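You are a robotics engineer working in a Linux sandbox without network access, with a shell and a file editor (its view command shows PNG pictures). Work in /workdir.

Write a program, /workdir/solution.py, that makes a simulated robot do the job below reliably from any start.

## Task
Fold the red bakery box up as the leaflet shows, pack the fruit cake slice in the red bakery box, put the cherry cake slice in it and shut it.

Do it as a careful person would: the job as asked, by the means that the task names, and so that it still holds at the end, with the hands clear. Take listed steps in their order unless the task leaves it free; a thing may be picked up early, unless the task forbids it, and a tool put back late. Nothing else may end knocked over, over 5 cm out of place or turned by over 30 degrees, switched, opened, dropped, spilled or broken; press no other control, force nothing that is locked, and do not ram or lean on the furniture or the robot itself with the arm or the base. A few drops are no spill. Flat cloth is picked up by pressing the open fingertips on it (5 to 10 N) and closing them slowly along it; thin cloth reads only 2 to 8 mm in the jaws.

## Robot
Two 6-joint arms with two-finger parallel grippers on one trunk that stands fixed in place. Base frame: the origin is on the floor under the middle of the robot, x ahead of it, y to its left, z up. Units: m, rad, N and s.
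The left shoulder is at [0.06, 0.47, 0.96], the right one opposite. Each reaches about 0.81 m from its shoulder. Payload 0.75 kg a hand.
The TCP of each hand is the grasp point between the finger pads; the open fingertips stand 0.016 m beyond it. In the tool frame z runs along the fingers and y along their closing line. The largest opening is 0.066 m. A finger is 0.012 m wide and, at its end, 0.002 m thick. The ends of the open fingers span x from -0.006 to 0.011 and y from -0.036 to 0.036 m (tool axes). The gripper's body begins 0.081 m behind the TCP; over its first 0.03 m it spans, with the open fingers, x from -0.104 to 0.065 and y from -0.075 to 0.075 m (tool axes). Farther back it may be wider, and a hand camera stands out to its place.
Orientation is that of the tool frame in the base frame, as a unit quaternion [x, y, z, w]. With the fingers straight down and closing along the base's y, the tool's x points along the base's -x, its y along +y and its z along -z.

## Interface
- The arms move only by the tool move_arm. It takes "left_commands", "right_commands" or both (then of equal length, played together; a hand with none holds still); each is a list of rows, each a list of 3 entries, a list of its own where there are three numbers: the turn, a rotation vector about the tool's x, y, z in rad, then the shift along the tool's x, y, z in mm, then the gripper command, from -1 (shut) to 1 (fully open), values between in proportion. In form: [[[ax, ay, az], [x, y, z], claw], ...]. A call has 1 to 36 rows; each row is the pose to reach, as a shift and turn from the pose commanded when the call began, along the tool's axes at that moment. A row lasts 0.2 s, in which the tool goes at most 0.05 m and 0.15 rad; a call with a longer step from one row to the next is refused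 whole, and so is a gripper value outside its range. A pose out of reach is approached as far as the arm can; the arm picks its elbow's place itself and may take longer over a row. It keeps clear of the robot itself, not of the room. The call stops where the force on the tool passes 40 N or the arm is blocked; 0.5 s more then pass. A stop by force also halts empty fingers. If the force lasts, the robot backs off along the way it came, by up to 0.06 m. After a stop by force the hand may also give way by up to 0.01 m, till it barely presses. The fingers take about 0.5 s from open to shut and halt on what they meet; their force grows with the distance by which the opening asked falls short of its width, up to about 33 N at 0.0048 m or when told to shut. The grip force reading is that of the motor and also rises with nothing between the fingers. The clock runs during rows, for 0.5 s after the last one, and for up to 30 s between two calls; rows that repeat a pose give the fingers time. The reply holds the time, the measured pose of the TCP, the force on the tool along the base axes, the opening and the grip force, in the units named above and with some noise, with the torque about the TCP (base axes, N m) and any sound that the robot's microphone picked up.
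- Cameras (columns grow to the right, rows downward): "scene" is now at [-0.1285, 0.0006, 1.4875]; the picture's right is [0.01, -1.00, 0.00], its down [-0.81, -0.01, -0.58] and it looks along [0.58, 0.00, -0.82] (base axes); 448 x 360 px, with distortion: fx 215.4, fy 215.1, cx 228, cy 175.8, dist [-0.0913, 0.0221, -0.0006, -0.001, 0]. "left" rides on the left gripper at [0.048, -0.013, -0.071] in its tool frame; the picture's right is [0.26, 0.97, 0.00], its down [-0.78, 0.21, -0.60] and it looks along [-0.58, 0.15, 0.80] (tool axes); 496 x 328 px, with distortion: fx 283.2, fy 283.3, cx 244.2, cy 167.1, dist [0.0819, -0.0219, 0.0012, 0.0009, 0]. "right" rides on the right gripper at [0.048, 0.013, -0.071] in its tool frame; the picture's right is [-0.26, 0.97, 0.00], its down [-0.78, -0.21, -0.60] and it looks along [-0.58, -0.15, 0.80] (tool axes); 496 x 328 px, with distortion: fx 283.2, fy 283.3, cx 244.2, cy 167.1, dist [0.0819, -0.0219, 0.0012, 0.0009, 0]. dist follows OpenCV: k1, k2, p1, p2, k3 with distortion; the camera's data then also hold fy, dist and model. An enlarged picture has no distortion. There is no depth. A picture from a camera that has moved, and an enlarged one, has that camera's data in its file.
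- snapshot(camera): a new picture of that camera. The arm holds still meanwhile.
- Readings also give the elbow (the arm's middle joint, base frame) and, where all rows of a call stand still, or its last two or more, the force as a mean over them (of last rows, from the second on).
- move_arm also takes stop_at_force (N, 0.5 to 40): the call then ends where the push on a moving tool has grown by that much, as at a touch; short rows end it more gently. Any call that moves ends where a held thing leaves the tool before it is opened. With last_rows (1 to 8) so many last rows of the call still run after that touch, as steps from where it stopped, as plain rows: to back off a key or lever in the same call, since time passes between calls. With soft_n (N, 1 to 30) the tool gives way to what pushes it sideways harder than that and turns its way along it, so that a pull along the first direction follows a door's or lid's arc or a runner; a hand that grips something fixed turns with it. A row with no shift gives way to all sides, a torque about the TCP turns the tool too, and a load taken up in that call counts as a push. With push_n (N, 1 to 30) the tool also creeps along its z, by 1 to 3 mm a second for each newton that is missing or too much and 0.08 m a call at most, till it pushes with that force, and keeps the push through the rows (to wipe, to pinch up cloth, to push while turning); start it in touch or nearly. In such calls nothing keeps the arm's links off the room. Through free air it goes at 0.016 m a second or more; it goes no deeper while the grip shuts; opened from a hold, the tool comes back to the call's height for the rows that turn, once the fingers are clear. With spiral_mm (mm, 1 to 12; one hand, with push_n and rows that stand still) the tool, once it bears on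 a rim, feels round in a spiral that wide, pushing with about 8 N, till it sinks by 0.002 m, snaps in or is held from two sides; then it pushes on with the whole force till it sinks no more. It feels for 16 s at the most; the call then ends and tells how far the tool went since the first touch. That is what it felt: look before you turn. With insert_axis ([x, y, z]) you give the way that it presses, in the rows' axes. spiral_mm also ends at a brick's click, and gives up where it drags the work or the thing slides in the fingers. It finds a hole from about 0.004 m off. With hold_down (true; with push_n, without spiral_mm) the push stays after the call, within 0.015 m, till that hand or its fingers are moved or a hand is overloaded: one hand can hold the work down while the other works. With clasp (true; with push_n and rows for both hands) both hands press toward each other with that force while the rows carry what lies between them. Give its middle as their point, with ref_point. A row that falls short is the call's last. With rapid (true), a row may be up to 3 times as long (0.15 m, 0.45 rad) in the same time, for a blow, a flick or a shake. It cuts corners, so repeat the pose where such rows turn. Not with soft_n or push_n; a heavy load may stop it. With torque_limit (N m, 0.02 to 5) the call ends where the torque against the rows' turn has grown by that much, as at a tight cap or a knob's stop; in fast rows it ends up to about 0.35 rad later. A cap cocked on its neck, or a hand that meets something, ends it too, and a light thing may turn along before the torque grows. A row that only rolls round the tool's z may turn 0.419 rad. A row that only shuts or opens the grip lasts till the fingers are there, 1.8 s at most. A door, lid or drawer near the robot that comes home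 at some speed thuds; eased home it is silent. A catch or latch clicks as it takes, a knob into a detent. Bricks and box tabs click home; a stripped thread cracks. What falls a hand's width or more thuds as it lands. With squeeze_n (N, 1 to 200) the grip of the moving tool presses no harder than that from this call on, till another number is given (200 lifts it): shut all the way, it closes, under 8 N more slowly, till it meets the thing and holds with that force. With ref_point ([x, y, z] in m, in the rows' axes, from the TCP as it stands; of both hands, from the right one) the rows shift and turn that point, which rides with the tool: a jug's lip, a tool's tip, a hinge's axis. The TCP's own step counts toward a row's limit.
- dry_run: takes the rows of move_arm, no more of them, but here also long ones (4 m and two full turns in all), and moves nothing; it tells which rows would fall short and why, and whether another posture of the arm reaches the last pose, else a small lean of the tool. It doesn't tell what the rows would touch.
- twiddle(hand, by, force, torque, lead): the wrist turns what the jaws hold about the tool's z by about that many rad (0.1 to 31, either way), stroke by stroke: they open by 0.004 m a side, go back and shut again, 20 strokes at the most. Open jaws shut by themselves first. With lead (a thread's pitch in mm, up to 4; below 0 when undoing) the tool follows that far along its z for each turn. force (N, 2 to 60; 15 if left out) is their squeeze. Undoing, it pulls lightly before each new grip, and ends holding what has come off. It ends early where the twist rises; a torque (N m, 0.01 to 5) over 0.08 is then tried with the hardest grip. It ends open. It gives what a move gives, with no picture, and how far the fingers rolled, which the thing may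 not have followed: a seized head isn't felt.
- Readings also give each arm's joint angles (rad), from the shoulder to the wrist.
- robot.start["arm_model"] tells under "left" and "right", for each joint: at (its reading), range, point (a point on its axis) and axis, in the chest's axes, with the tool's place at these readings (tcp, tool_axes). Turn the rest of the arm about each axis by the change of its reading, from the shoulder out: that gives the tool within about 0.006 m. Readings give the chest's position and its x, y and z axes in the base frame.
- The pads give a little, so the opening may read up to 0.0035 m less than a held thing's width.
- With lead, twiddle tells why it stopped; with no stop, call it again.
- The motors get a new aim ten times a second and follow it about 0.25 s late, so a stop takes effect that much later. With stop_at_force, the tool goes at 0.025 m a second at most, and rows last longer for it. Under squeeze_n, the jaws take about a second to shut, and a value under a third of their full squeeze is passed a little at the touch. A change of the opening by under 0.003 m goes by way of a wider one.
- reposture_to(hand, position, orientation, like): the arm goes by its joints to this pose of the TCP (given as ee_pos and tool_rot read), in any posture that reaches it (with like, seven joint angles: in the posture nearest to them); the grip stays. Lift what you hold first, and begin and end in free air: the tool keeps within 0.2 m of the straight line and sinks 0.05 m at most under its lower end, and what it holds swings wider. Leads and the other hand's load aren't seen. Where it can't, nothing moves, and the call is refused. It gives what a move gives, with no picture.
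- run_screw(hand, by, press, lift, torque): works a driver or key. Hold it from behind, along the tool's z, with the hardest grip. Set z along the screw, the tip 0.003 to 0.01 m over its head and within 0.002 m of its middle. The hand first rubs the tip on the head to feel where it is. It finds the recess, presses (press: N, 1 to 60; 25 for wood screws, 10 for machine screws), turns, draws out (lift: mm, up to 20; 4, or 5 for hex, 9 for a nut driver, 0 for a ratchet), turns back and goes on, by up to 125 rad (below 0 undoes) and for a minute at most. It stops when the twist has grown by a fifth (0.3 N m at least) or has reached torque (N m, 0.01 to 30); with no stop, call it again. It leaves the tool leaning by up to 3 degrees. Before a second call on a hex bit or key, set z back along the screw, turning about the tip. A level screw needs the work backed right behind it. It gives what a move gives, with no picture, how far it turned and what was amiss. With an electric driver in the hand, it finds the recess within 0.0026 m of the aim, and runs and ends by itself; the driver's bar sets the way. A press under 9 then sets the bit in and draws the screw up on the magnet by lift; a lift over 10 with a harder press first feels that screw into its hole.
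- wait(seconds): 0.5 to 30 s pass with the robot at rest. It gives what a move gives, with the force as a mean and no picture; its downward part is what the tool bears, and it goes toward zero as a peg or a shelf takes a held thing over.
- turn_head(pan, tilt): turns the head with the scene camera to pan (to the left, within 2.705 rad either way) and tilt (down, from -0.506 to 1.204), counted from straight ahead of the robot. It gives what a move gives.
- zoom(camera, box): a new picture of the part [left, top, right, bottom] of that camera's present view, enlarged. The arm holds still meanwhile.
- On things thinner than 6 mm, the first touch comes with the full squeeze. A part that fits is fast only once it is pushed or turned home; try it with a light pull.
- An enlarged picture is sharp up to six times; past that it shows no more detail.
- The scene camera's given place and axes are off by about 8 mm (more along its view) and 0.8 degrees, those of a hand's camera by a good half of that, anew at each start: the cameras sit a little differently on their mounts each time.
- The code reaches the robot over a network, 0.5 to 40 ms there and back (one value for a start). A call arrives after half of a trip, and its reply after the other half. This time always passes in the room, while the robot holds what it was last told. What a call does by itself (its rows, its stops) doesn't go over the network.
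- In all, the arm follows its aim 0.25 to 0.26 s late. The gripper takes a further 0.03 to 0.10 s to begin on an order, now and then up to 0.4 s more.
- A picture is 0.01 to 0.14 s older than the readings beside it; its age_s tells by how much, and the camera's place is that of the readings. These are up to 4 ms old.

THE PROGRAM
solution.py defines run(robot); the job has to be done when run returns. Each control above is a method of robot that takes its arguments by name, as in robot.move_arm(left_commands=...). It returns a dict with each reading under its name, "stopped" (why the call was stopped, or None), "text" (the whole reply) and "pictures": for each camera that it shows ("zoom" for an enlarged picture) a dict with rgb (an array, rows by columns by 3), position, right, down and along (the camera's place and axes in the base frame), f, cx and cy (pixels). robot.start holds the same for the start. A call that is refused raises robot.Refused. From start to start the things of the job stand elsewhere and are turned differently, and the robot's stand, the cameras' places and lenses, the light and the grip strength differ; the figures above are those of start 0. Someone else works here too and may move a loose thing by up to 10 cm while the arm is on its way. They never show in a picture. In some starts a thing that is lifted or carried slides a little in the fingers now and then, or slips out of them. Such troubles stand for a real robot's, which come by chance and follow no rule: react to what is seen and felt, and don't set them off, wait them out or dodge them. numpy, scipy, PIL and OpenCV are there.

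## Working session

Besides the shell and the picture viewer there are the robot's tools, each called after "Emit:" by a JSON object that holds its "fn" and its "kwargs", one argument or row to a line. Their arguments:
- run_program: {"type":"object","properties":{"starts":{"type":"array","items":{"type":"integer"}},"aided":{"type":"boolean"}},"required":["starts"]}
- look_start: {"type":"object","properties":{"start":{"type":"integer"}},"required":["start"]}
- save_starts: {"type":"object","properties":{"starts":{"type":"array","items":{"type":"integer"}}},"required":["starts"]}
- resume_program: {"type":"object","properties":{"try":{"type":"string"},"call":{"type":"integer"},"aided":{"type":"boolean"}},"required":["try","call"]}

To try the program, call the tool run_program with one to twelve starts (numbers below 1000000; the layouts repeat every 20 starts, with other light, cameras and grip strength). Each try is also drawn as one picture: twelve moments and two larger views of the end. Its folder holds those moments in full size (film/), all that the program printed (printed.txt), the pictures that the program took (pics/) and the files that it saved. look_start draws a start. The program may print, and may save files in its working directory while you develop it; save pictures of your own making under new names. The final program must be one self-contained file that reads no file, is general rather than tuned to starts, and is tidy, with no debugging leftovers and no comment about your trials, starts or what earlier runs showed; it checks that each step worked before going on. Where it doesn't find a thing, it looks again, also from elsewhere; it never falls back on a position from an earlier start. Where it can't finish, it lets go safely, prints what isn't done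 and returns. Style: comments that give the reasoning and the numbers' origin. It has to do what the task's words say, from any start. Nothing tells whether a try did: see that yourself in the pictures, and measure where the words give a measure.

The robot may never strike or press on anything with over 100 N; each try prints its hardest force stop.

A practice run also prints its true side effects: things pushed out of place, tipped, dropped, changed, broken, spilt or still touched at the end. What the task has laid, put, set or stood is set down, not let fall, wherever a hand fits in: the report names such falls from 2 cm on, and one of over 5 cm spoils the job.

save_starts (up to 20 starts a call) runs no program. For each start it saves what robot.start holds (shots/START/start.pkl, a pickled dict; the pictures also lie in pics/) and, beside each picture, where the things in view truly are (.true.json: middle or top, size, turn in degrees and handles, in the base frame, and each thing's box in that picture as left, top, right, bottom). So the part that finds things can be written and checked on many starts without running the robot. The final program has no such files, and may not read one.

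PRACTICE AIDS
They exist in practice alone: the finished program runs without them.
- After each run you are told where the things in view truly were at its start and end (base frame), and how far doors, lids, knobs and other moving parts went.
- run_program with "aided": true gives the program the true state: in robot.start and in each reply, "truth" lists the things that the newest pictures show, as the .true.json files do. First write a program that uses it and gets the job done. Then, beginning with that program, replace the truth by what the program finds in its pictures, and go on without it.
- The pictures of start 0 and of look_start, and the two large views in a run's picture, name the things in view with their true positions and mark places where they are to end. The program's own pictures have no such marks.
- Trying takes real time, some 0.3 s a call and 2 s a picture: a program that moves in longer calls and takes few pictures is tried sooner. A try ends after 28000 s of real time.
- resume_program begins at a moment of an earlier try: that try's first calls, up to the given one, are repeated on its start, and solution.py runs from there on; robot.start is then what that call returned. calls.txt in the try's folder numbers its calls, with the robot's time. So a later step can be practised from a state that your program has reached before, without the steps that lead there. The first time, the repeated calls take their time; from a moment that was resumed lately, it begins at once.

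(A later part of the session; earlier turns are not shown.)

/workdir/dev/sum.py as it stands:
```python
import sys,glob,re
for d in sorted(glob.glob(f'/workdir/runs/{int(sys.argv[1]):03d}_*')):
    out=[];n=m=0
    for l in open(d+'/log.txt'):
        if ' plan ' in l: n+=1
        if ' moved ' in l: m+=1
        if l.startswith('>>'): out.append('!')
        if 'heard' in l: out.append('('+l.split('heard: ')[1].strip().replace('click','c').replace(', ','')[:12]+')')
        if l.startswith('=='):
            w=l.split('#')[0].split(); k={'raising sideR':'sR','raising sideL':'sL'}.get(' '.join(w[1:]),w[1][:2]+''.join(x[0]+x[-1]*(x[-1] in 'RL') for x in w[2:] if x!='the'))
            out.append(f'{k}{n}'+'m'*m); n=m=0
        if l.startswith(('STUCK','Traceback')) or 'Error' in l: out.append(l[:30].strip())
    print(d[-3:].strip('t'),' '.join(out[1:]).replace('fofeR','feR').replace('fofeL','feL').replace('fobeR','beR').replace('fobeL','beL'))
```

```bash
cd /workdir; cat dev/build.sh; cat /tmp/t4.py; cat dev/ed.py; cat dev/e_call.py; cat dev/hooks.py | head -120; ls dev
```

```text
cd /workdir; if [ $# = 0 ]; then cat src/[a-h]_*.py > solution.py; else cat src/[a-h]_*.py dev/hooks.py "$@" > solution.py; fi; python -m py_compile solution.py
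exec(open('/workdir/dev/offl.py').read())
import re
def rel(T,k):
    b=T['red bakery box']; s=T[k+' cake slice']
    p=relative(np.r_[np.array(b['centre'][:2])*1000,rad(b['yaw'])],np.r_[np.array(s['centre'][:2])*1000,rad(s['yaw'])]); p[2]=(np.degrees(p[2]))%180-90; return p
for d in sorted(glob.glob('/workdir/runs/10[89]_start*')):
    V,M=load(d.split('/')[-1]); out=[]; last=None; meas=[]
    for v in V:
        if v[1]=='scene': last=v
        if v[1]!='slice' or 'dist' in v[2] or v[3][1]!=3: continue
        T=v[6]; f,c=rel(T,'fruit'),rel(T,'cherry'); s='f %.0f/%.0f'%(f[0],f[2])+(' c %.0f/%.0f'%(c[0],c[2]) if norm(c[:2])<80 else '')
        m=relative(last[4][BOX],fit_slice(v[2],fit_slice(v[2],*v[3])[0],3)[0])[0]
        if s not in out: out.append(s); meas.append(round(m))
    L=open(d+'/log.txt').read(); pl=re.findall(r'plan (\S+)',L[L.find('== folding the flap'):])[:2]
    if out: print(d[-11:],' | '.join(out[:2]),meas[:2],[re.search(r'az\S+?t\d+',p)[0] for p in pl])
def sub(f,a,b):
    f='/workdir/src/'+{'a':'a_arms','b':'b_card','c':'c_vision','d':'d_world','e':'e_planner','f':'f_rig','g':'g_paths','h':'h_job'}[f]+'.py' if len(f)==1 else f
    s=open(f).read(); assert s.count(a)==1,(f,a,s.count(a)); open(f,'w').write(s.replace(a,b))
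def between(f,a,b,new):
    f='/workdir/src/'+{'a':'a_arms','b':'b_card','c':'c_vision','d':'d_world','e':'e_planner','f':'f_rig','g':'g_paths','h':'h_job'}[f]+'.py' if len(f)==1 else f
    s=open(f).read(); assert s.count(a)==1,(f,a,s.count(a)); i=s.index(a); j=s.index(b,i) if b else len(s); open(f,'w').write(s[:i]+new+s[j:])
LIMIT=5000
TRIES=globals().get('TRIES',1 if 'RESUME' in globals() else 10)
@wrap(Rig,'follow')
def _(s,call,ways,*a,**k):
    v=DBG['verbose']; DBG['verbose']=0
    try: call()
    finally:
        DBG['verbose']=v
        if v:
            s.snapshot('scene')
            if 'RESUME' in globals(): cv2.imwrite(f"s_{DBG['calls']}.jpg",s.zoom(s.world.pose[:2]+[30,50],70)['rgb'][...,::-1])
            log(f"#{DBG['calls']-1}",news(),*[f"{h[0]}{w[-1].p.round().astype(int)}>{(s.tips(h)[0]-w[-1].p).round().astype(int)}" for h,w in ways.items()])
@wrap(Job,'wait')
def _(s,call,t):
    call(); s.snapshot('scene')
    if s.worker: trace(s,'wait',s.worker.hand)
def test(s): steps(s,verbose=())


# DEV HOOKS
import time, pickle, traceback
np.set_printoptions(precision=1,suppress=True,linewidth=200)
DBG={'views':[],'f':open('log.txt','w'),'states':{},'t':{},'calls':0,'truth':{},'seen':{},'t0':time.time(),'verbose':globals().get('VERBOSE',0)}
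TRUE={'sideR':'right side','sideL':'left side','front earR':'right front ear','front earL':'left front ear','back earR':'right back ear','back earL':'left back ear','front':'front wall','top':'wall top','inner':'inner wall','back':'back wall','lid':'lid','wingR':'right lid wing','wingL':'left lid wing','flap':'lid flap'}
_print=print
def log(*a): _print(*a,file=DBG['f'],flush=True)
def print(*a): _print(*[str(x)[:90] for x in a]); log('>>',*a)
def short(n): return n.replace('front ear','fe').replace('back ear','be')
def true_angles(): return {n:DBG['truth']['red bakery box '+v]['now'] for n,v in TRUE.items() if 'red bakery box '+v in DBG['truth']}
def news():
    old=DBG['seen']; new={k:v for k,v in true_angles().items() if abs(v-old.get(k,0))>2.4}; old.update(new); out=' '.join(f'{short(k)}={v:.0f}' for k,v in new.items())
    for k in ('red bakery box','fruit cake slice','cherry cake slice'):
        b=DBG['truth'].get(k)
        if b:
            v=np.r_[np.array(b['centre'])*1000-[0,0,740],b['yaw'],b['tilt']]
            if np.abs(v-old.get(k,999)).max()>2.5: old[k]=v; out+=' <%s %.0f %.0f z%.0f %.0f t%.0f>'%(k[0],*v)
    return out
def describe(o):
    R=o.ways[1].R; return f"{o.hand[0]}{o.cost:.1f}/g{min(o.gap,99):.0f}/az{np.degrees(np.arctan2(R[1,2],R[0,2])):.0f}t{tilt_of(R):.0f}{o.ways[min(2,len(o.ways)-1)].p.round().astype(int).tolist()}".replace(' ','')
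def snap(s):
    d={k:v for k,v in s.__dict__.items() if k not in('robot','reply','world','planner','holder','worker')}
    d.update(w=s.world.__dict__,blocks={k:tuple(v) for k,v in s.planner.blocks.items()},table=s.planner.table,holder=s.holder and (s.holder.cost,s.holder.hand,[tuple(x) for x in s.holder.ways]),step=DBG.get('step',0),dbg=(DBG['calls'],DBG['truth']))
    DBG['states'][DBG['calls']]=pickle.dumps(d)
def restore(robot,blob):
    d=pickle.loads(blob); s=Job.__new__(Job); s.world=World(); s.world.__dict__.update(d.pop('w')); s.planner=Planner(s.world); s.planner.blocks={k:Block(*v) for k,v in d.pop('blocks').items()}; s.planner.table=d.pop('table'); DBG['step']=d.pop('step'); DBG['calls'],DBG['truth']=d.pop('dbg')
    s.sprung={}; s.laden=False; s.fallen=set(); s.__dict__.update(d); s.holder=s.holder and Option(*s.holder[:2],[Way(*x) for x in s.holder[2]],None,None); s.worker=None; s.robot=robot; s.reply=robot.start
    if 'left_ee_pos' not in s.reply: s.wait(.5)
    return s
class Timed:
    def __init__(s,r): s.r=r; s.start=r.start; s.Refused=r.Refused; s.note(r.start)
    def note(s,o): DBG['truth'].update({t['name']:t for t in o.get('truth') or []})
    def __getattr__(s,n):
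        def f(**k):
            t=time.time(); o=getattr(s.r,n)(**k); DBG['calls']+=1; e=DBG['t'].setdefault(n,[0,0]); e[0]+=1; e[1]+=time.time()-t; s.note(o)
            for l in o.get('text','').split('\n'):
                if l.startswith(('heard','stopped')) or 'out of reach' in l: log('!!',DBG['calls'],l[:110])
            if time.time()-DBG['t0']>globals().get('LIMIT',3000): raise TimeoutError
            return o
        return f
def wrap(cls,name):
    old=getattr(cls,name)
    def deco(f): setattr(cls,name,lambda s,*a,**k:f(s,lambda:old(s,*a,**k),*a,**k))
    return deco
def trace(s,tag,h): log(f"#{DBG['calls']}",tag,news(),f"{h[0]}{s.tips(h)[0].round().astype(int)} F{np.round(s.reply[h+'_ft_force']).astype(int)} w{s.width(h):.1f}")
@wrap(Rig,'follow')
def _(s,call,ways,*a,**k):
    call()
    if DBG['verbose']:
        for h,w in ways.items(): trace(s,f'to{w[-1].p.round().astype(int)}',h)
@wrap(Rig,'grip')
def _(s,call,h,*a,**k):
    call()
    if DBG['verbose']: trace(s,'grip',h)
@wrap(Job,'arrange')
def _(s,call,*a):
    snap(s); t=time.time(); c=DBG['calls']; o=call(); log(f"#{c} plan",*map(describe,o if isinstance(o,tuple) else [o]),f'{time.time()-t:.0f}s'); return o
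@wrap(Job,'move_box')
def _(s,call,o):
    goal=s.world.pose; goal=np.r_[placed(o.ways[-1].carried,goal)[:2],goal[2]+o.ways[-1].carried[2]]; call(); log(f"#{DBG['calls']} moved",describe(o),(goal*[1,1,57.3]).round(),(s.world.pose*[1,1,57.3]).round(),news())
@wrap(Job,'measure')
def _(s,call,creases,expected,**k):
    x,P=s.world.x.copy(),s.world.P.copy(); n=len(DBG['views']); b=s.world.angles(); call(); a,t=s.world.angles(),true_angles(); DBG.setdefault('measures',[]).append((DBG['calls'],creases,expected,b,None,n,len(DBG['views']),t))
    log(f"#{DBG['calls']} t{s.reply['time_s']:.0f} measured",*[f"{short(c)} {a[c]:.0f}({t.get(c,np.nan):.0f})" for c in CREASES if c in creases or abs(a[c]-t.get(c,a[c]))>6 or 'roll' in creases and c in('top','inner')],(s.world.pose*[1,1,57.3]).round(),news())
@wrap(Job,'find_slice')
def _(s,call,kind,near):
    o=call(); log(f"#{DBG['calls']}",kind,(o[0]*[1,1,57.3]).round(),o[1],news()); return o
_fit_slice=fit_slice
def fit_slice(c,pose,z):
    o=_fit_slice(c,pose,z); DBG['views'].append((DBG['calls'],'slice',c,(pose,z),None,None,dict(DBG['truth']),None))
    if DBG['verbose']>1: log('slice fit',relative(pose,o[0])*[1,1,57.3],round(float(o[1]),2))
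    return o
def draw(c,ang,sc=1.5):
    im=cv2.resize(c['rgb'],None,fx=sc,fy=sc,interpolation=cv2.INTER_CUBIC); P=edge_points(ang,c['position'])[0]; v=~hidden(ang,c['position'],P)&((P-c['position'])@c['along']>20)
    for u in (project(c,P[v])+.5)*sc-.5:
        if np.abs(u).max()<5000: cv2.circle(im,(int(round(u[0])),int(round(u[1]))),1,(0,255,0),-1)
    return im
@wrap(World,'fit')
def _(w,call,name,c,q,*a):
    DBG['views'].append((DBG['calls'],name,{**c,'rgb':cv2.imencode('.jpg',c['rgb'],[1,96])[1]},q,w.x.copy(),w.P.astype(np.float32),dict(DBG['truth']),dict(w.mount))); call()
    cv2.imwrite(f"v{DBG['calls']:03d}_{len(DBG['views'])%10}{name}.jpg",draw(w.camera_in_box(name,c,q),w.angles())[...,::-1])
def shot(s,tag,k=45): cv2.imwrite(f's_{tag}.jpg',s.zoom(s.world.pose[:2],k)['rgb'][...,::-1])
def steps(s,last=None,verbose=()):
    for i,(name,fin,act,tries) in enumerate(s.steps()):
        def action(): snap(s); act()
        step=(fin,action,min(tries,globals().get("TRIES",3)))
        if i<DBG.get('step',0): continue
        DBG['step']=i; old=DBG['verbose']; DBG['verbose']=old or any(v in name for v in verbose); s.work(name,*step); DBG['verbose']=old; log(f"== {name} #{DBG['calls']} t{s.reply['time_s']:.0f} real {time.time()-DBG['t0']:.0f}")
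        if last and last in name: break
def run(robot):
    import base64
    robot=Timed(robot); s=DBG['job']=restore(robot,base64.b64decode(RESUME[min(RESUME,key=lambda t:abs(t-robot.start['time_s']))])) if 'RESUME' in globals() else Job(robot)
    try: test(s)
    except Stuck as e: log('STUCK',e)
    except Exception: log(traceback.format_exc()[-500:])
    finally:
        snap(s); pickle.dump((DBG['views'],DBG.get('measures')),open('views.pkl','wb')); pickle.dump(DBG['states'],open('states.pkl','wb')); log('END',round(time.time()-DBG['t0']),s.reply['time_s'],{k:(v[0],round(v[1])) for k,v in DBG['t'].items()},news())
_best_angles=best_angles
def best_angles(cameras,before,expected,creases):
    o=_best_angles(cameras,before,expected,creases)
    if creases==('back','lid') and expected['back']>80: t=true_angles(); log('swing check',[(round(o[k]),round(t.get(k,-1))) for k in creases])
    return o
base.py
build.sh
core.py
cost.py
debug.py
e1.py
e2.py
e_call.py
e_full.py
e_step.py
e_verbose.py
ed.py
fake.py
fold.py
hooks.py
last.sh
lay.py
meas.py
model.py
mont.py
off.py
offl.py
pl.py
plan.py
res.py
resume.py
see.py
setup.py
shape.py
steps.py
sum.py
sysid.py
```

```bash
cd /workdir; cat src/b_card.py; cat src/d_world.py; python dev/sum.py 109
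```

```text
# ------------------------------------------------------------------------------------------------------ things

# Sizes measured in pictures of the things as they lie on the table.
CARD = 3.
BOARD, SLICE = (130, 190, 10), (100, 48, 20)

Panel = namedtuple('Panel', 'parent hinge axis outline')


def mirrored(points):
    return [(-x, y) for x, y in points]


def symmetric(points):
    return points + mirrored(points)[::-1]


def pair_of(name, parents, hinge, axis, outline):
    return {name + 'R': Panel(parents[0], hinge, axis, outline),
            name + 'L': Panel(parents[-1], (-hinge[0], hinge[1]), (axis[0], -axis[1]), mirrored(outline))}


# The flat blank. A crease's angle is 0 when flat and 90 in the finished box. The front wall is double: 'top' is
# the strip along its upper edge, and 'inner' the layer whose tabs click into the floor.
SIDES, FRONT_EARS, BACK_EARS, WINGS = [(n + 'R', n + 'L') for n in ('side', 'front ear', 'back ear', 'wing')]
PANELS = {
    'floor': Panel(None, (0, 0), (1, 0), symmetric([(76.5, -74), (76.5, 74)])),
    **pair_of('side', ['floor'], (76.5, 0), (0, -1), [(76.5, -70.7), (127.8, -70.7), (127.8, 70.7), (76.5, 70.7)]),
    **pair_of('front ear', SIDES, (0, -70.7), (-1, 0),
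              [(80, -70.7), (80, -130.3), (116.5, -130.3), (126.3, -111.5), (126.3, -70.7)]),
    **pair_of('back ear', SIDES, (0, 70.7), (1, 0),
              [(80, 70.7), (80, 129.3), (116.5, 129.3), (126.3, 110), (126.3, 70.7)]),
    'front': Panel('floor', (0, -74), (-1, 0), symmetric([(78, -74), (78, -125.2)])),
    'top': Panel('front', (0, -125.2), (-1, 0), symmetric([(74.5, -125.2), (74.5, -132)])),
    'inner': Panel('top', (0, -132), (-1, 0), symmetric([(74, -132), (71.3, -181.2)])),
    'back': Panel('floor', (0, 74), (1, 0), symmetric([(77.5, 74), (77.5, 125.2)])),
    'lid': Panel('back', (0, 125.2), (1, 0), symmetric([(72.5, 125.2), (72.5, 263.2)])),
    **pair_of('wing', ['lid'], (72, 0), (0, -1),
              [(72, 131.5), (80, 133.7), (88, 138.7), (96, 146.7), (104, 157), (116, 178), (116, 239.5), (72, 257)]),
    'flap': Panel('lid', (0, 263.2), (1, 0), symmetric([(68, 263.2), (56.5, 307)]))}
NAMES = list(PANELS)
CREASES = NAMES[1:]
RIMS = {name: half_planes(panel.outline) for name, panel in PANELS.items()}
FLAT = dict.fromkeys(CREASES, 0.)
SHUT = {'back': 89, 'lid': 91, 'flap': 88}
FRONT_WALL, LID = ('front', 'top', 'inner') + FRONT_EARS, ('back', 'lid', 'flap')


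def family(name):
    """A panel and all that hangs on it."""
    return (name,) + tuple(m for child in CREASES if PANELS[child].parent == name for m in family(child))


def moved_by(creases):
    return [name for name in NAMES if any(name in family('top' if c == 'roll' else c) for c in creases)]


def bent(angles, **new):
    """Angles with some changed. 'roll' stands for the two creases along the front wall's top, which bend as one."""
    if 'roll' in new:
        new['top'] = new['inner'] = new.pop('roll') / 2
    return {**angles, **new}


def angle_of(angles, name):
    return angles['top'] + angles['inner'] if name == 'roll' else angles[name]


def between_states(first, last, count):
    return [{k: first[k] + (last[k] - first[k]) * t for k in first} for t in np.linspace(0, 1, count)]


def exact_frames(angles):
    """For each panel the turn and shift that take the flat blank (z = 0 in mid card) into the box frame."""
    found = {'floor': (np.eye(3), UP * CARD / 2)}
    for name in CREASES:
        parent, hinge, axis, _ = PANELS[name]
        R, t = found[parent]
        Q = rx(rad(angles[name]) * axis[0]) if axis[0] else ry(rad(angles[name]) * axis[1])
        o = np.array([*hinge, 0.])
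        found[name] = R @ Q, t + R @ (o - Q @ o)
    return found


@lru_cache(2000)
def kept_frames(values):
    return exact_frames(dict(zip(CREASES, values)))


def frames(angles):
    return kept_frames(tuple(round(angles[name], 1) for name in CREASES))


def on_panel(angles, name, x, y, z=0.):
    R, t = frames(angles)[name]
    return R @ [x, y, z] + t


def inward(angles, name):
    """The way in which a panel moves as it is folded further."""
    return frames(angles)[name][0][:, 2]


def card_polygons(angles, names=NAMES):
    found = frames(angles)
    return [np.array(PANELS[n].outline) @ found[n][0][:, :2].T + found[n][1] for n in names]


def edge_samples():
    """Points every 4 mm along the blank's cut edges: panel, x, y and the outward direction."""
    rows = []
    for index, name in enumerate(CREASES, 1):
        corners = np.array(PANELS[name].outline)
        for a, b in zip(corners, np.roll(corners, -1, 0)):
            out = unit([b[1] - a[1], a[0] - b[0]])
            out *= np.sign(out @ (a - corners.mean(0)))
            count = max(1, int(norm(b - a) / 4))
            for p in a + np.outer((np.arange(count) + .5) / count, b - a):
                if any(outside(RIMS[other], p + out * .8) < .01 for other in NAMES if other != name):
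                    continue
                if name != 'inner' or out[1] > -.9 or not 24 < abs(p[0]) < 61:
                    rows.append([index, *p, *out])
                elif 27 < abs(p[0]) < 58:  # a tab
                    rows.append([index, *(p + out * 3), *out])
    for side in (1, -1):  # the slots in the floor
        for x in side * np.arange(27, 59, 4.):
            rows += [[0, x, -66.2, 0, -1], [0, x, -70.2, 0, 1]]
        rows += [[0, side * 24, -68.2, side, 0], [0, side * 60.5, -68.2, -side, 0]] * 2
    return np.array(rows)


EDGES = edge_samples()


def edges_of(names):
    return np.isin(EDGES[:, 0], [NAMES.index(name) for name in names])


def edge_points(angles, eye, rows=EDGES, face=None):
    """Edge samples in the box frame, on the face that is turned to the eye.

    Also gives their outward directions, their panels' normals and how squarely the eye looks on these."""
    found, index = exact_frames(angles), rows[:, 0].astype(int)
    R, t = [np.array([found[name][k] for name in NAMES])[index] for k in (0, 1)]
    points, normals = R[:, :, 0] * rows[:, 1:2] + R[:, :, 1] * rows[:, 2:3] + t, R[:, :, 2]
    facing = ((eye - points) * normals).sum(1) / norm(eye - points, axis=1)
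    face = np.sign(facing) if face is None else face
    return (points + normals * face[:, None] * CARD / 2, R[:, :, 0] * rows[:, 3:4] + R[:, :, 1] * rows[:, 4:5],
            normals, facing)


def outline(angles):
    return edge_points(angles, UP * 500)[0]


def hidden(angles, eye, points, rows=EDGES):
    """Which edge samples lie behind another panel."""
    behind = np.zeros(len(points), bool)
    for index, (name, (R, t)) in enumerate(exact_frames(angles).items()):
        e, q = (eye - t) @ R, (points - t) @ R
        s = e[2] / (e[2] - q[:, 2] + 1e-9)
        crossing = e + (q - e) * s[:, None]
        behind |= (rows[:, 0] != index) & (s > 0) & (q[:, 2] * e[2] < 0) & (outside(RIMS[name], crossing) < 1)
    return behind


# --------------------------------------------------------------------------------------------------- the filter

# The state: the box's pose, its creases, the scene camera's shift and turn, and for each arm its joints' offsets
# (6), a shift and turn of the whole (6), the joints' give under load (4) and a shift and turn that fade as the arm
# moves on (6). The spreads follow the stated errors: 8 mm and 0.8 degrees, and some mm and 2 to 6 degrees.
BOX, ANGLES, SCENE = slice(0, 3), slice(3, 17), slice(17, 23)
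ARM = {'left': slice(23, 45), 'right': slice(45, 67)}
ARM_SPREAD = np.r_[.015, .02, .025, [.045] * 3, 9, 9, 7, [.008] * 3, .002, .004, .02, .02, [1.5] * 3, [.009] * 3]
SPREAD = np.r_[18, 18, .06, [.3] * 14, [7] * 3, [.011] * 3, ARM_SPREAD, ARM_SPREAD]


class World:
    """A Kalman filter for where the box, its panels, the fingertips and the cameras truly are."""

    def __init__(self):
        self.x, self.P, self.mount = np.zeros(len(SPREAD)), np.diag(SPREAD ** 2), {}

    @property
    def pose(self):
        return self.x[BOX].copy()

    def box(self, x=None):
        x = self.x if x is None else x
        return rz(x[2]), np.r_[x[:2] / 1000, TABLE]

    def angles(self, x=None):
        return dict(zip(CREASES, (self.x if x is None else x)[ANGLES].tolist()))

    def expect(self, angles, spread):
        for name, angle in angles.items():
            i = ANGLES.start + CREASES.index(name)
            self.P[i, :] = self.P[:, i] = 0
            self.x[i], self.P[i, i] = angle, spread ** 2

    def box_may_have_moved(self, mm):
        self.P[BOX, BOX] += np.diag([mm, mm, mm / 160]) ** 2

    def arm_moved(self, hand, way):
        i, kept = np.arange(ARM[hand].stop - 6, ARM[hand].stop), np.exp(-way / 1.5)
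        self.x[i] *= kept
        self.P[i, :] *= kept
        self.P[:, i] *= kept
        self.P[i, i] += (1 - kept ** 2) * ARM_SPREAD[-6:] ** 2

    def tcp(self, hand, q, x=None):
        """The true pose of the TCP at these joint readings."""
        a = (self.x if x is None else x)[ARM[hand]]
        load = gravity(hand, q)[1:5] - [5, 3, 0, 0]  # counted from a middling posture
        p, R = forward(hand, q + a[:6] + np.r_[0, a[12:16] * load, 0])
        return p + (a[6:9] + a[16:19]) / 1000, rotation(a[9:12] + a[19:22]) @ R

    def tips(self, hand, q):
        """The true pose of the fingertips in the box frame."""
        (p, R), (Rb, origin) = self.tcp(hand, q), self.box()
        return Rb.T @ ((p - origin) * 1000 + R @ TIP), Rb.T @ R

    def rough_joints(self, hand, p, R):
        """Joint readings for any number of fingertip poses in the box frame, without the give under load."""
        a, (Rb, origin) = self.x[ARM[hand]], self.box()
        p = origin + ((p - R @ TIP) @ Rb.T - a[6:9] - a[16:19]) / 1000
        return inverse(hand, p, rotation(-a[9:12] - a[19:22]) @ Rb @ R) - a[:6]

    def joints(self, hand, p, R, near):
        """The joint readings at which the fingertips truly have this pose in the box frame."""
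        q, (Rb, origin) = self.rough_joints(hand, p, R), self.box()
        q = q if np.abs(q - near).max() < 1.5 else near
        p, R, lever = origin + Rb @ (p - R @ TIP) / 1000, Rb @ R, np.array([1, 1, 1, .2, .2, .2])
        for _ in range(8):
            at, turned = self.tcp(hand, q)
            error = np.r_[p - at, rotvec(R @ turned.T)] * lever
            if np.abs(error).max() < 1e-4:
                break
            J = jacobian(hand, q) * lever[:, None]
            q = q + np.clip(np.linalg.solve(J.T @ J + 1e-6 * np.eye(6), J.T @ error), -.3, .3)
        if np.abs(error).max() > 2e-3 or (q < Q_LOW + .02).any() or (q > Q_HIGH - .02).any() or q[2] < .3:
            raise Stuck(f'the {hand} hand does not reach')
        return q

    def camera(self, name, picture, q=None, x=None):
        """A picture's camera with its true place and axes in the base frame."""
        if name == 'scene':
            error = (self.x if x is None else x)[SCENE]
            return nudged(picture, error[:3] / 1000, error[3:])
        p, R = self.tcp(name, q, x)
        return carried({**picture, **self.mount[name]}, R, p + R @ self.mount[name]['position'] / 1000)

    def camera_in_box(self, name, picture, q=None, x=None):
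        return seen_from(self.camera(name, picture, q, x), *self.box(x))

    def derivatives(self, function, *parts):
        """The derivatives of a function of the state by the parts of the state that it depends on."""
        now, steps = function(self.x), np.diag(.01 * np.sqrt(np.diag(self.P)))
        H = np.zeros((len(now), len(self.x)))
        for j in np.r_[parts]:
            H[:, j] = (function(self.x + steps[j]) - now) / steps[j, j]
        return H

    def felt(self, hand, q, point, z):
        """Takes in that a point of the tool touches something z over the table, unless that is hard to believe."""
        def height(x):
            p, R = self.tcp(hand, q, x)
            return (p[2:] - TABLE) * 1000 + R[2] @ point

        H, error = self.derivatives(height, ARM[hand])[0], z - height(self.x)[0]
        variance = H @ self.P @ H + .7 ** 2
        if abs(error) < 3 * np.sqrt(variance) + 2:
            gain = self.P @ H / variance
            self.x, self.P = self.x + gain * error, self.P - np.outer(gain, gain) * variance

    def fit(self, name, picture, q, reach=8, without=()):
        """Takes in the card's edges in a picture, looking at least `reach` pixels from where they are due."""
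        r, g, b = smooth(picture['rgb'], .7).transpose(2, 0, 1)
        redness, robot = r - (g + b) / 2, robot_mask(picture['rgb'])
        first = self.camera_in_box(name, picture, q)

        def shown(x):  # all that one picture can tell: the camera's pose in the box frame, and the creases
            camera = self.camera_in_box(name, picture, q, x)
            return np.r_[camera['position'], 100 * rotvec(axes_of(camera) @ axes_of(first).T), x[ANGLES]]

        H = self.derivatives(shown, BOX, SCENE if name == 'scene' else ARM[name])
        H[6:, ANGLES] = np.eye(len(CREASES))
        root = np.linalg.cholesky(H @ self.P @ H.T + 1e-6 * np.eye(len(H)))
        gain, z = self.P @ H.T @ np.linalg.inv(root).T, np.zeros(len(H))
        # The less sure the camera's pose, the farther the edges may be from their places.
        drift = root[:3] / norm(first['position']) + np.cross(root[3:6].T / 100, first['along']).T
        reach = int(np.clip(1.5 * first['f'] * norm(axes_of(first)[:, :2].T @ drift) + 4, reach, 35))
        for pixels in [reach] + [n for n in (25, 15, 8, 5, 3, 3) if n < reach]:
            x = self.x + gain @ z
            camera = self.camera_in_box(name, picture, q, x)
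            i, found, across, face = find_card_edges(camera, self.angles(x), redness, robot, pixels, without)
            if len(i) < 8:
                return

            def misses(d):
                moved, angles = nudged(camera, d[:3], d[3:6] / 100), dict(zip(CREASES, x[ANGLES] + d[6:]))
                points = edge_points(angles, moved['position'], EDGES[i], face)[0]
                return ((project(moved, points) - found) * across).sum(1)

            residuals = misses(np.zeros(len(z)))
            J = np.column_stack([(misses(e * .02) - residuals) / .02 for e in np.eye(len(z))]) @ root
            # Neighbouring samples share their errors, so each counts a quarter.
            step, information = robust_step(J, residuals, z, np.maximum(.8, pixels / 2 * .8 ** np.arange(8)), .25)
            z = z + step
        self.x = self.x + gain @ z
        self.P = self.P - gain @ (np.eye(len(z)) - np.linalg.inv(information)) @ gain.T


65 sR2 sL2mm feR1m feL1 rafw2 (cc) lofw2 beR1 beL1 rabw1 crl1 fowR2 fowL4 fof1 pafcs1m paccs1 shb1
69 sL2 sR2m feR1m feL1 ! rafw3 (cc) lofw2 beR1 beL1 rabw1 crl1 fowR2 fowL3 fof1 pafcs1m paccs1 shb1
74 sR3m sL2 feR1m feL1 ! rafw7 (cc) lofw2 beR1 beL1 rabw1 crl1 fowR2m fowL2 fof1 pafcs1m paccs1 shb1
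77 sL3 sR2m feR1m feL1 rafw2 (cc) lofw2 beR1 beL1 rabw1 crl1 fowR2 fowL2 fof1 pafcs1m paccs1 shb1
79 ! sL4 sR2m feR1m feL1 rafw2 (cc) lofw2 beR1 beL1 rabw1 crl1 fowR2 fowL2 fof1 pafcs1m paccs1 shb1
82 sR2m sL2 feR1m feL1mm ! rafw3mm (cc) lofw2m beR1 beL1m rabw1 crl1 fowR2 fowL2 fof1 pafcs1 paccs1 shb2
87 sR3 sL2 feR1m feL1 rafw2 (cc) lofw2m beR1 beL1 rabw1 crl1 fowR2 fowL3 fof1 pafcs1m paccs1 shb1
88 ! sR3 sL2mm feR1m feL1 rafw3m lofw3 beR1 beL1 (cc) rabw1 crl1 fowR2 fowL2 fof1 pafcs1m paccs1 shb1
90 sL4m sR2m feR1m feL1 rafw2 (cc) lofw2 beR1 beL1 rabw1 crl1 fowR3 fowL3 fof1 pafcs1m paccs1 shb1
92 sR2m sL3 feR1m feL1 ! rafw4m (cc) lofw2 beR1 beL1m rabw1 crl1 fowR2 fowL2 fof1 pafcs1m paccs1 shb1
93 sR2m sL2 feR1m feL1m rafw2 (cc) lofw2 beR1 beL1 rabw1 crl1 fowR2 fowL2 fof1 pafcs1m paccs1 shb1
95 sL3 sR2m feR1m feL1 ! rafw4 (cc) lofw2 beR1 beL1 rabw1 crl1 fowR2 fowL2 fof1 pafcs1m ! paccs2 shb1
```

```bash
cd /workdir; sed -n 1,30p src/a_arms.py; grep -n "SHUT_FINGERS\|def hand_spheres" -A14 src/a_arms.py | sed -n 1,90p; python /tmp/t4.py
```

```text
"""Folds the flat bakery box, packs the two cake slices into it and shuts it.

The box is modelled as a tree of hinged panels. The edges of that model are fitted to the camera pictures, and one
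filter keeps the place of the box, the angles of its creases and the errors of arms and cameras. Each step is
written as a family of hand paths relative to the box. The planner picks paths that the arms reach without meeting
anything, and has the box moved first where there are none. After each step the angles are measured again, and a
step that didn't take is repeated.

The robot is spoken to in m and rad. Everything else is in mm, with the angles of creases and leans in degrees.
The box frame has its origin on the table under the middle of the box's floor, y towards the lid and z up.
"""
import re
from collections import namedtuple
from contextlib import suppress
from functools import lru_cache, partial
from itertools import islice, product, repeat

import cv2
import numpy as np
from scipy.spatial.distance import cdist
from scipy.spatial.transform import Rotation


class Stuck(Exception):
    """A step can't go on from here."""


class Slipped(Stuck):
    """A call has ended early because the card or a slice left the jaws."""

235:SHUT_FINGERS = np.array([(x, side * y, -u) for u in range(0, 64, 2) for side in (1, -1)
236-                         for x in (5 + .2 * u, -5 - .35 * u) for y in (.1 * u, 1.85 + .42 * u)])
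237-
238-
239-@lru_cache(None)
240:def hand_spheres(width):
241-    """The hand as spheres about the fingertips; those of the fingers come first."""
242-    fingers = []
243-    for side, u in product((1, -1), (1.5, 6, 12, 20, 30, 42, 55, 68)):
244-        r = min(1.9 + .32 * u, 20) / 2
245-        fingers += [(x, side * (width / 2 + .1 * u + r), 16 - u, r)
246-                    for x in np.linspace(-1.7 - .35 * u + r, 8.3 + .2 * u - r, 3)]
247-    return np.array(fingers + GRIPPER_BODY) - np.r_[TIP, 0]
248-
249-
250-FINGER_SPHERES = len(hand_spheres(0)) - len(GRIPPER_BODY)
251-
252-
108_start60 f 26/0 | f 37/5 c -30/0 [31, -27] ['az99t13', 'az118t12']
108_start61 f 24/0 | f 36/-1 c -29/2 [28, -28] ['az135t12', 'az127t12']
108_start63 f 28/0 | f 36/2 c -30/0 [29, -34] ['az94t13', 'az111t12']
108_start64 f 26/0 | f 31/-1 c -31/-2 [29, -30] ['az-112t12', 'az0t0']
108_start65 f 24/-1 | f 33/1 c -30/-0 [27, -31] ['az-14t13', 'az42t6']
108_start66 f 26/-1 | f 36/0 c -28/-1 [31, -34] ['az85t13', 'az103t12']
108_start69 f 30/0 | f 34/1 c -30/0 [31, -27] ['az95t13', 'az113t12']
108_start71 f 28/-1 | f 37/3 c -27/-1 [31, -26] ['az122t23', 'az130t12']
108_start77 f 26/-1 | f 33/-2 c -30/-1 [29, -29] ['az-91t12', 'az0t0']
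108_start78 f 30/0 | f 34/1 c -30/1 [31, -33] ['az112t13', 'az131t12']
109_start65 f 25/0 | f 34/1 c -30/0 [28, -26] ['az-14t13', 'az-23t13']
109_start69 f 31/0 | f 34/1 c -27/1 [31, -32] ['az95t13', 'az114t12']
109_start74 f 28/-1 | f 33/-1 c -30/-1 [30, -32] ['az-9t13', 'az0t0']
109_start77 f 27/-1 | f 33/-1 c -31/0 [30, -31] ['az-92t12', 'az0t0']
109_start79 f 27/-2 | f 34/-1 c -29/-1 [31, -34] ['az102t12', 'az95t12']
109_start82 f 26/-1 | f 41/6 c -28/1 [26, -29] ['az-25t23', 'az130t22']
109_start87 f 27/0 | f 34/1 c -29/0 [30, -35] ['az135t12', 'az127t12']
109_start88 f 28/-2 | f 30/-1 c -30/0 [29, -32] ['az78t17', 'az89t13']
109_start90 f 28/-1 | f 32/-1 c -30/0 [28, -30] ['az-88t12', 'az0t0']
109_start92 f 27/0 | f 36/1 c -29/1 [30, -34] ['az97t13', 'az115t12']
109_start93 f 26/-1 | f 36/-1 c -29/0 [28, -32] ['az-25t12', 'az0t0']
109_start95 f 27/0 | f 30/1 c -30/0 [30, -33] ['az130t12', 'az78t17']
```

```bash
cd /workdir; for d in runs/109_start*; do echo -n "${d: -2}: "; sed -n '/== folding front earL/,/== raising the front/p' $d/log.txt | grep -o "measured front.*\] \|!!.\{30\}\|plan [^ ]*" | sed 's/measured //; s/\[ *[0-9-]*\. .*//' | tr '\n' '|' | cut -c1-420; echo; done
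```

```text
65: plan r0.5/g34/az90t40[0,-176,17]|front 5(6) top 1(0) inner 1(0) |plan r2.5/g12/az90t40[-25,-170,18]|front 46(45) top 29(53) inner 28(1) |

69: plan r0.6/g36/az90t40[0,-176,17]|!! 168 stopped in row 5 (right h|front -0(0) top -1(-0) inner 2(0) |plan r0.6/g36/az90t40[0,-176,17]|front 0(0) top 6(8) inner 6(5) |plan r2.5/g13/az90t40[-25,-169,19]|front 45(44) top 30(50) inner 28(8) |

74: plan r0.5/g17/az90t40[0,-175,17]|front -1(0) top 1(0) inner 1(0) |plan r0.7/g18/az90t32[0,-174,15]|front -1(0) top 1(0) inner 1(0) |plan r0.8/g18/az90t40[0,-176,17]|front -0(0) top 0(0) inner 0(0) |plan r0.9/g22/az90t24[0,-172,11]|front 0(1) top 1(1) inner 1(1) |plan r0.9/g21/az105t41[0,-175,18]|!! 272 stopped in row 6 (right h|front 0(1) top 1(1) inner 1(1) |plan r0.7/g14/az90t40[-25,-175,17]|front 6(7) top 1(0) inn

77: plan r0.5/g36/az90t40[0,-176,17]|front 0(-0) top 7(8) inner 7(7) |plan r2.4/g12/az90t40[-25,-169,20]|front 46(46) top 32(51) inner 31(9) |

79: plan r0.5/g36/az90t40[0,-176,17]|front 1(0) top 5(8) inner 5(4) |plan r2.6/g8/az90t40[-50,-170,18]|front 39(38) top 32(55) inner 31(6) |

82: plan r1.2/g22/az90t40[25,-176,17]|!! 194 stopped in row 5 (right h|front -1(0) top -1(0) inner 1(0) |plan r0.9/g28/az105t41[0,-176,18]|front -0(0) top 4(3) inner 4(6) |plan r4.0/g9/az105t41[50,-172,18]|front 46(42) top 28(50) inner 26(9) |

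87: plan r0.7/g34/az90t40[0,-176,17]|front 1(-0) top 6(5) inner 6(10) |plan r2.6/g12/az90t40[-25,-169,19]|front 42(41) top 32(50) inner 31(12) |

88: plan r0.7/g28/az90t40[0,-176,17]|front -1(0) top 8(4) inner 8(12) |plan r1.6/g10/az90t40[0,-169,19]|front 35(34) top 35(55) inner 34(14) |plan r0.6/g24/az90t32[0,-105,87]|front 42(42) top 36(55) inner 35(14) |

90: plan r0.5/g36/az90t40[0,-176,17]|front 0(0) top 4(6) inner 4(3) |plan r2.4/g12/az90t40[-25,-169,17]|front 45(45) top 32(52) inner 31(6) |

92: plan r0.7/g24/az90t40[25,-176,17]|front -0(0) top 7(5) inner 7(10) |plan r2.3/g9/az90t40[-50,-169,20]|!! 226 stopped in row 20 (right |front 19(22) top 10(8) inner 10(13) |plan r2.7/g9/az90t40[-50,-157,58]|front 26(27) top 35(53) inner 35(13) |plan r1.2/g11/az90t40[-25,-118,83]|front 42(44) top 37(54) inner 36(13) |

93: plan r0.6/g28/az90t40[0,-176,17]|front -1(-0) top 7(7) inner 8(8) |plan r2.7/g11/az90t40[-25,-169,19]|front 45(44) top 32(51) inner 31(10) |

95: plan r0.7/g17/az90t40[-25,-176,17]|front -0(0) top 7(-1) inner 8(16) |plan r2.8/g7/az90t40[-50,-169,19]|!! 208 stopped in row 20 (right |front 18(22) top 10(1) inner 10(19) |plan r2.6/g11/az90t40[-25,-158,56]|front 32(32) top 34(44) inner 33(21) |plan r1.4/g11/az90t40[-25,-114,88]|front 45(46) top 34(44) inner 33(21) |
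```

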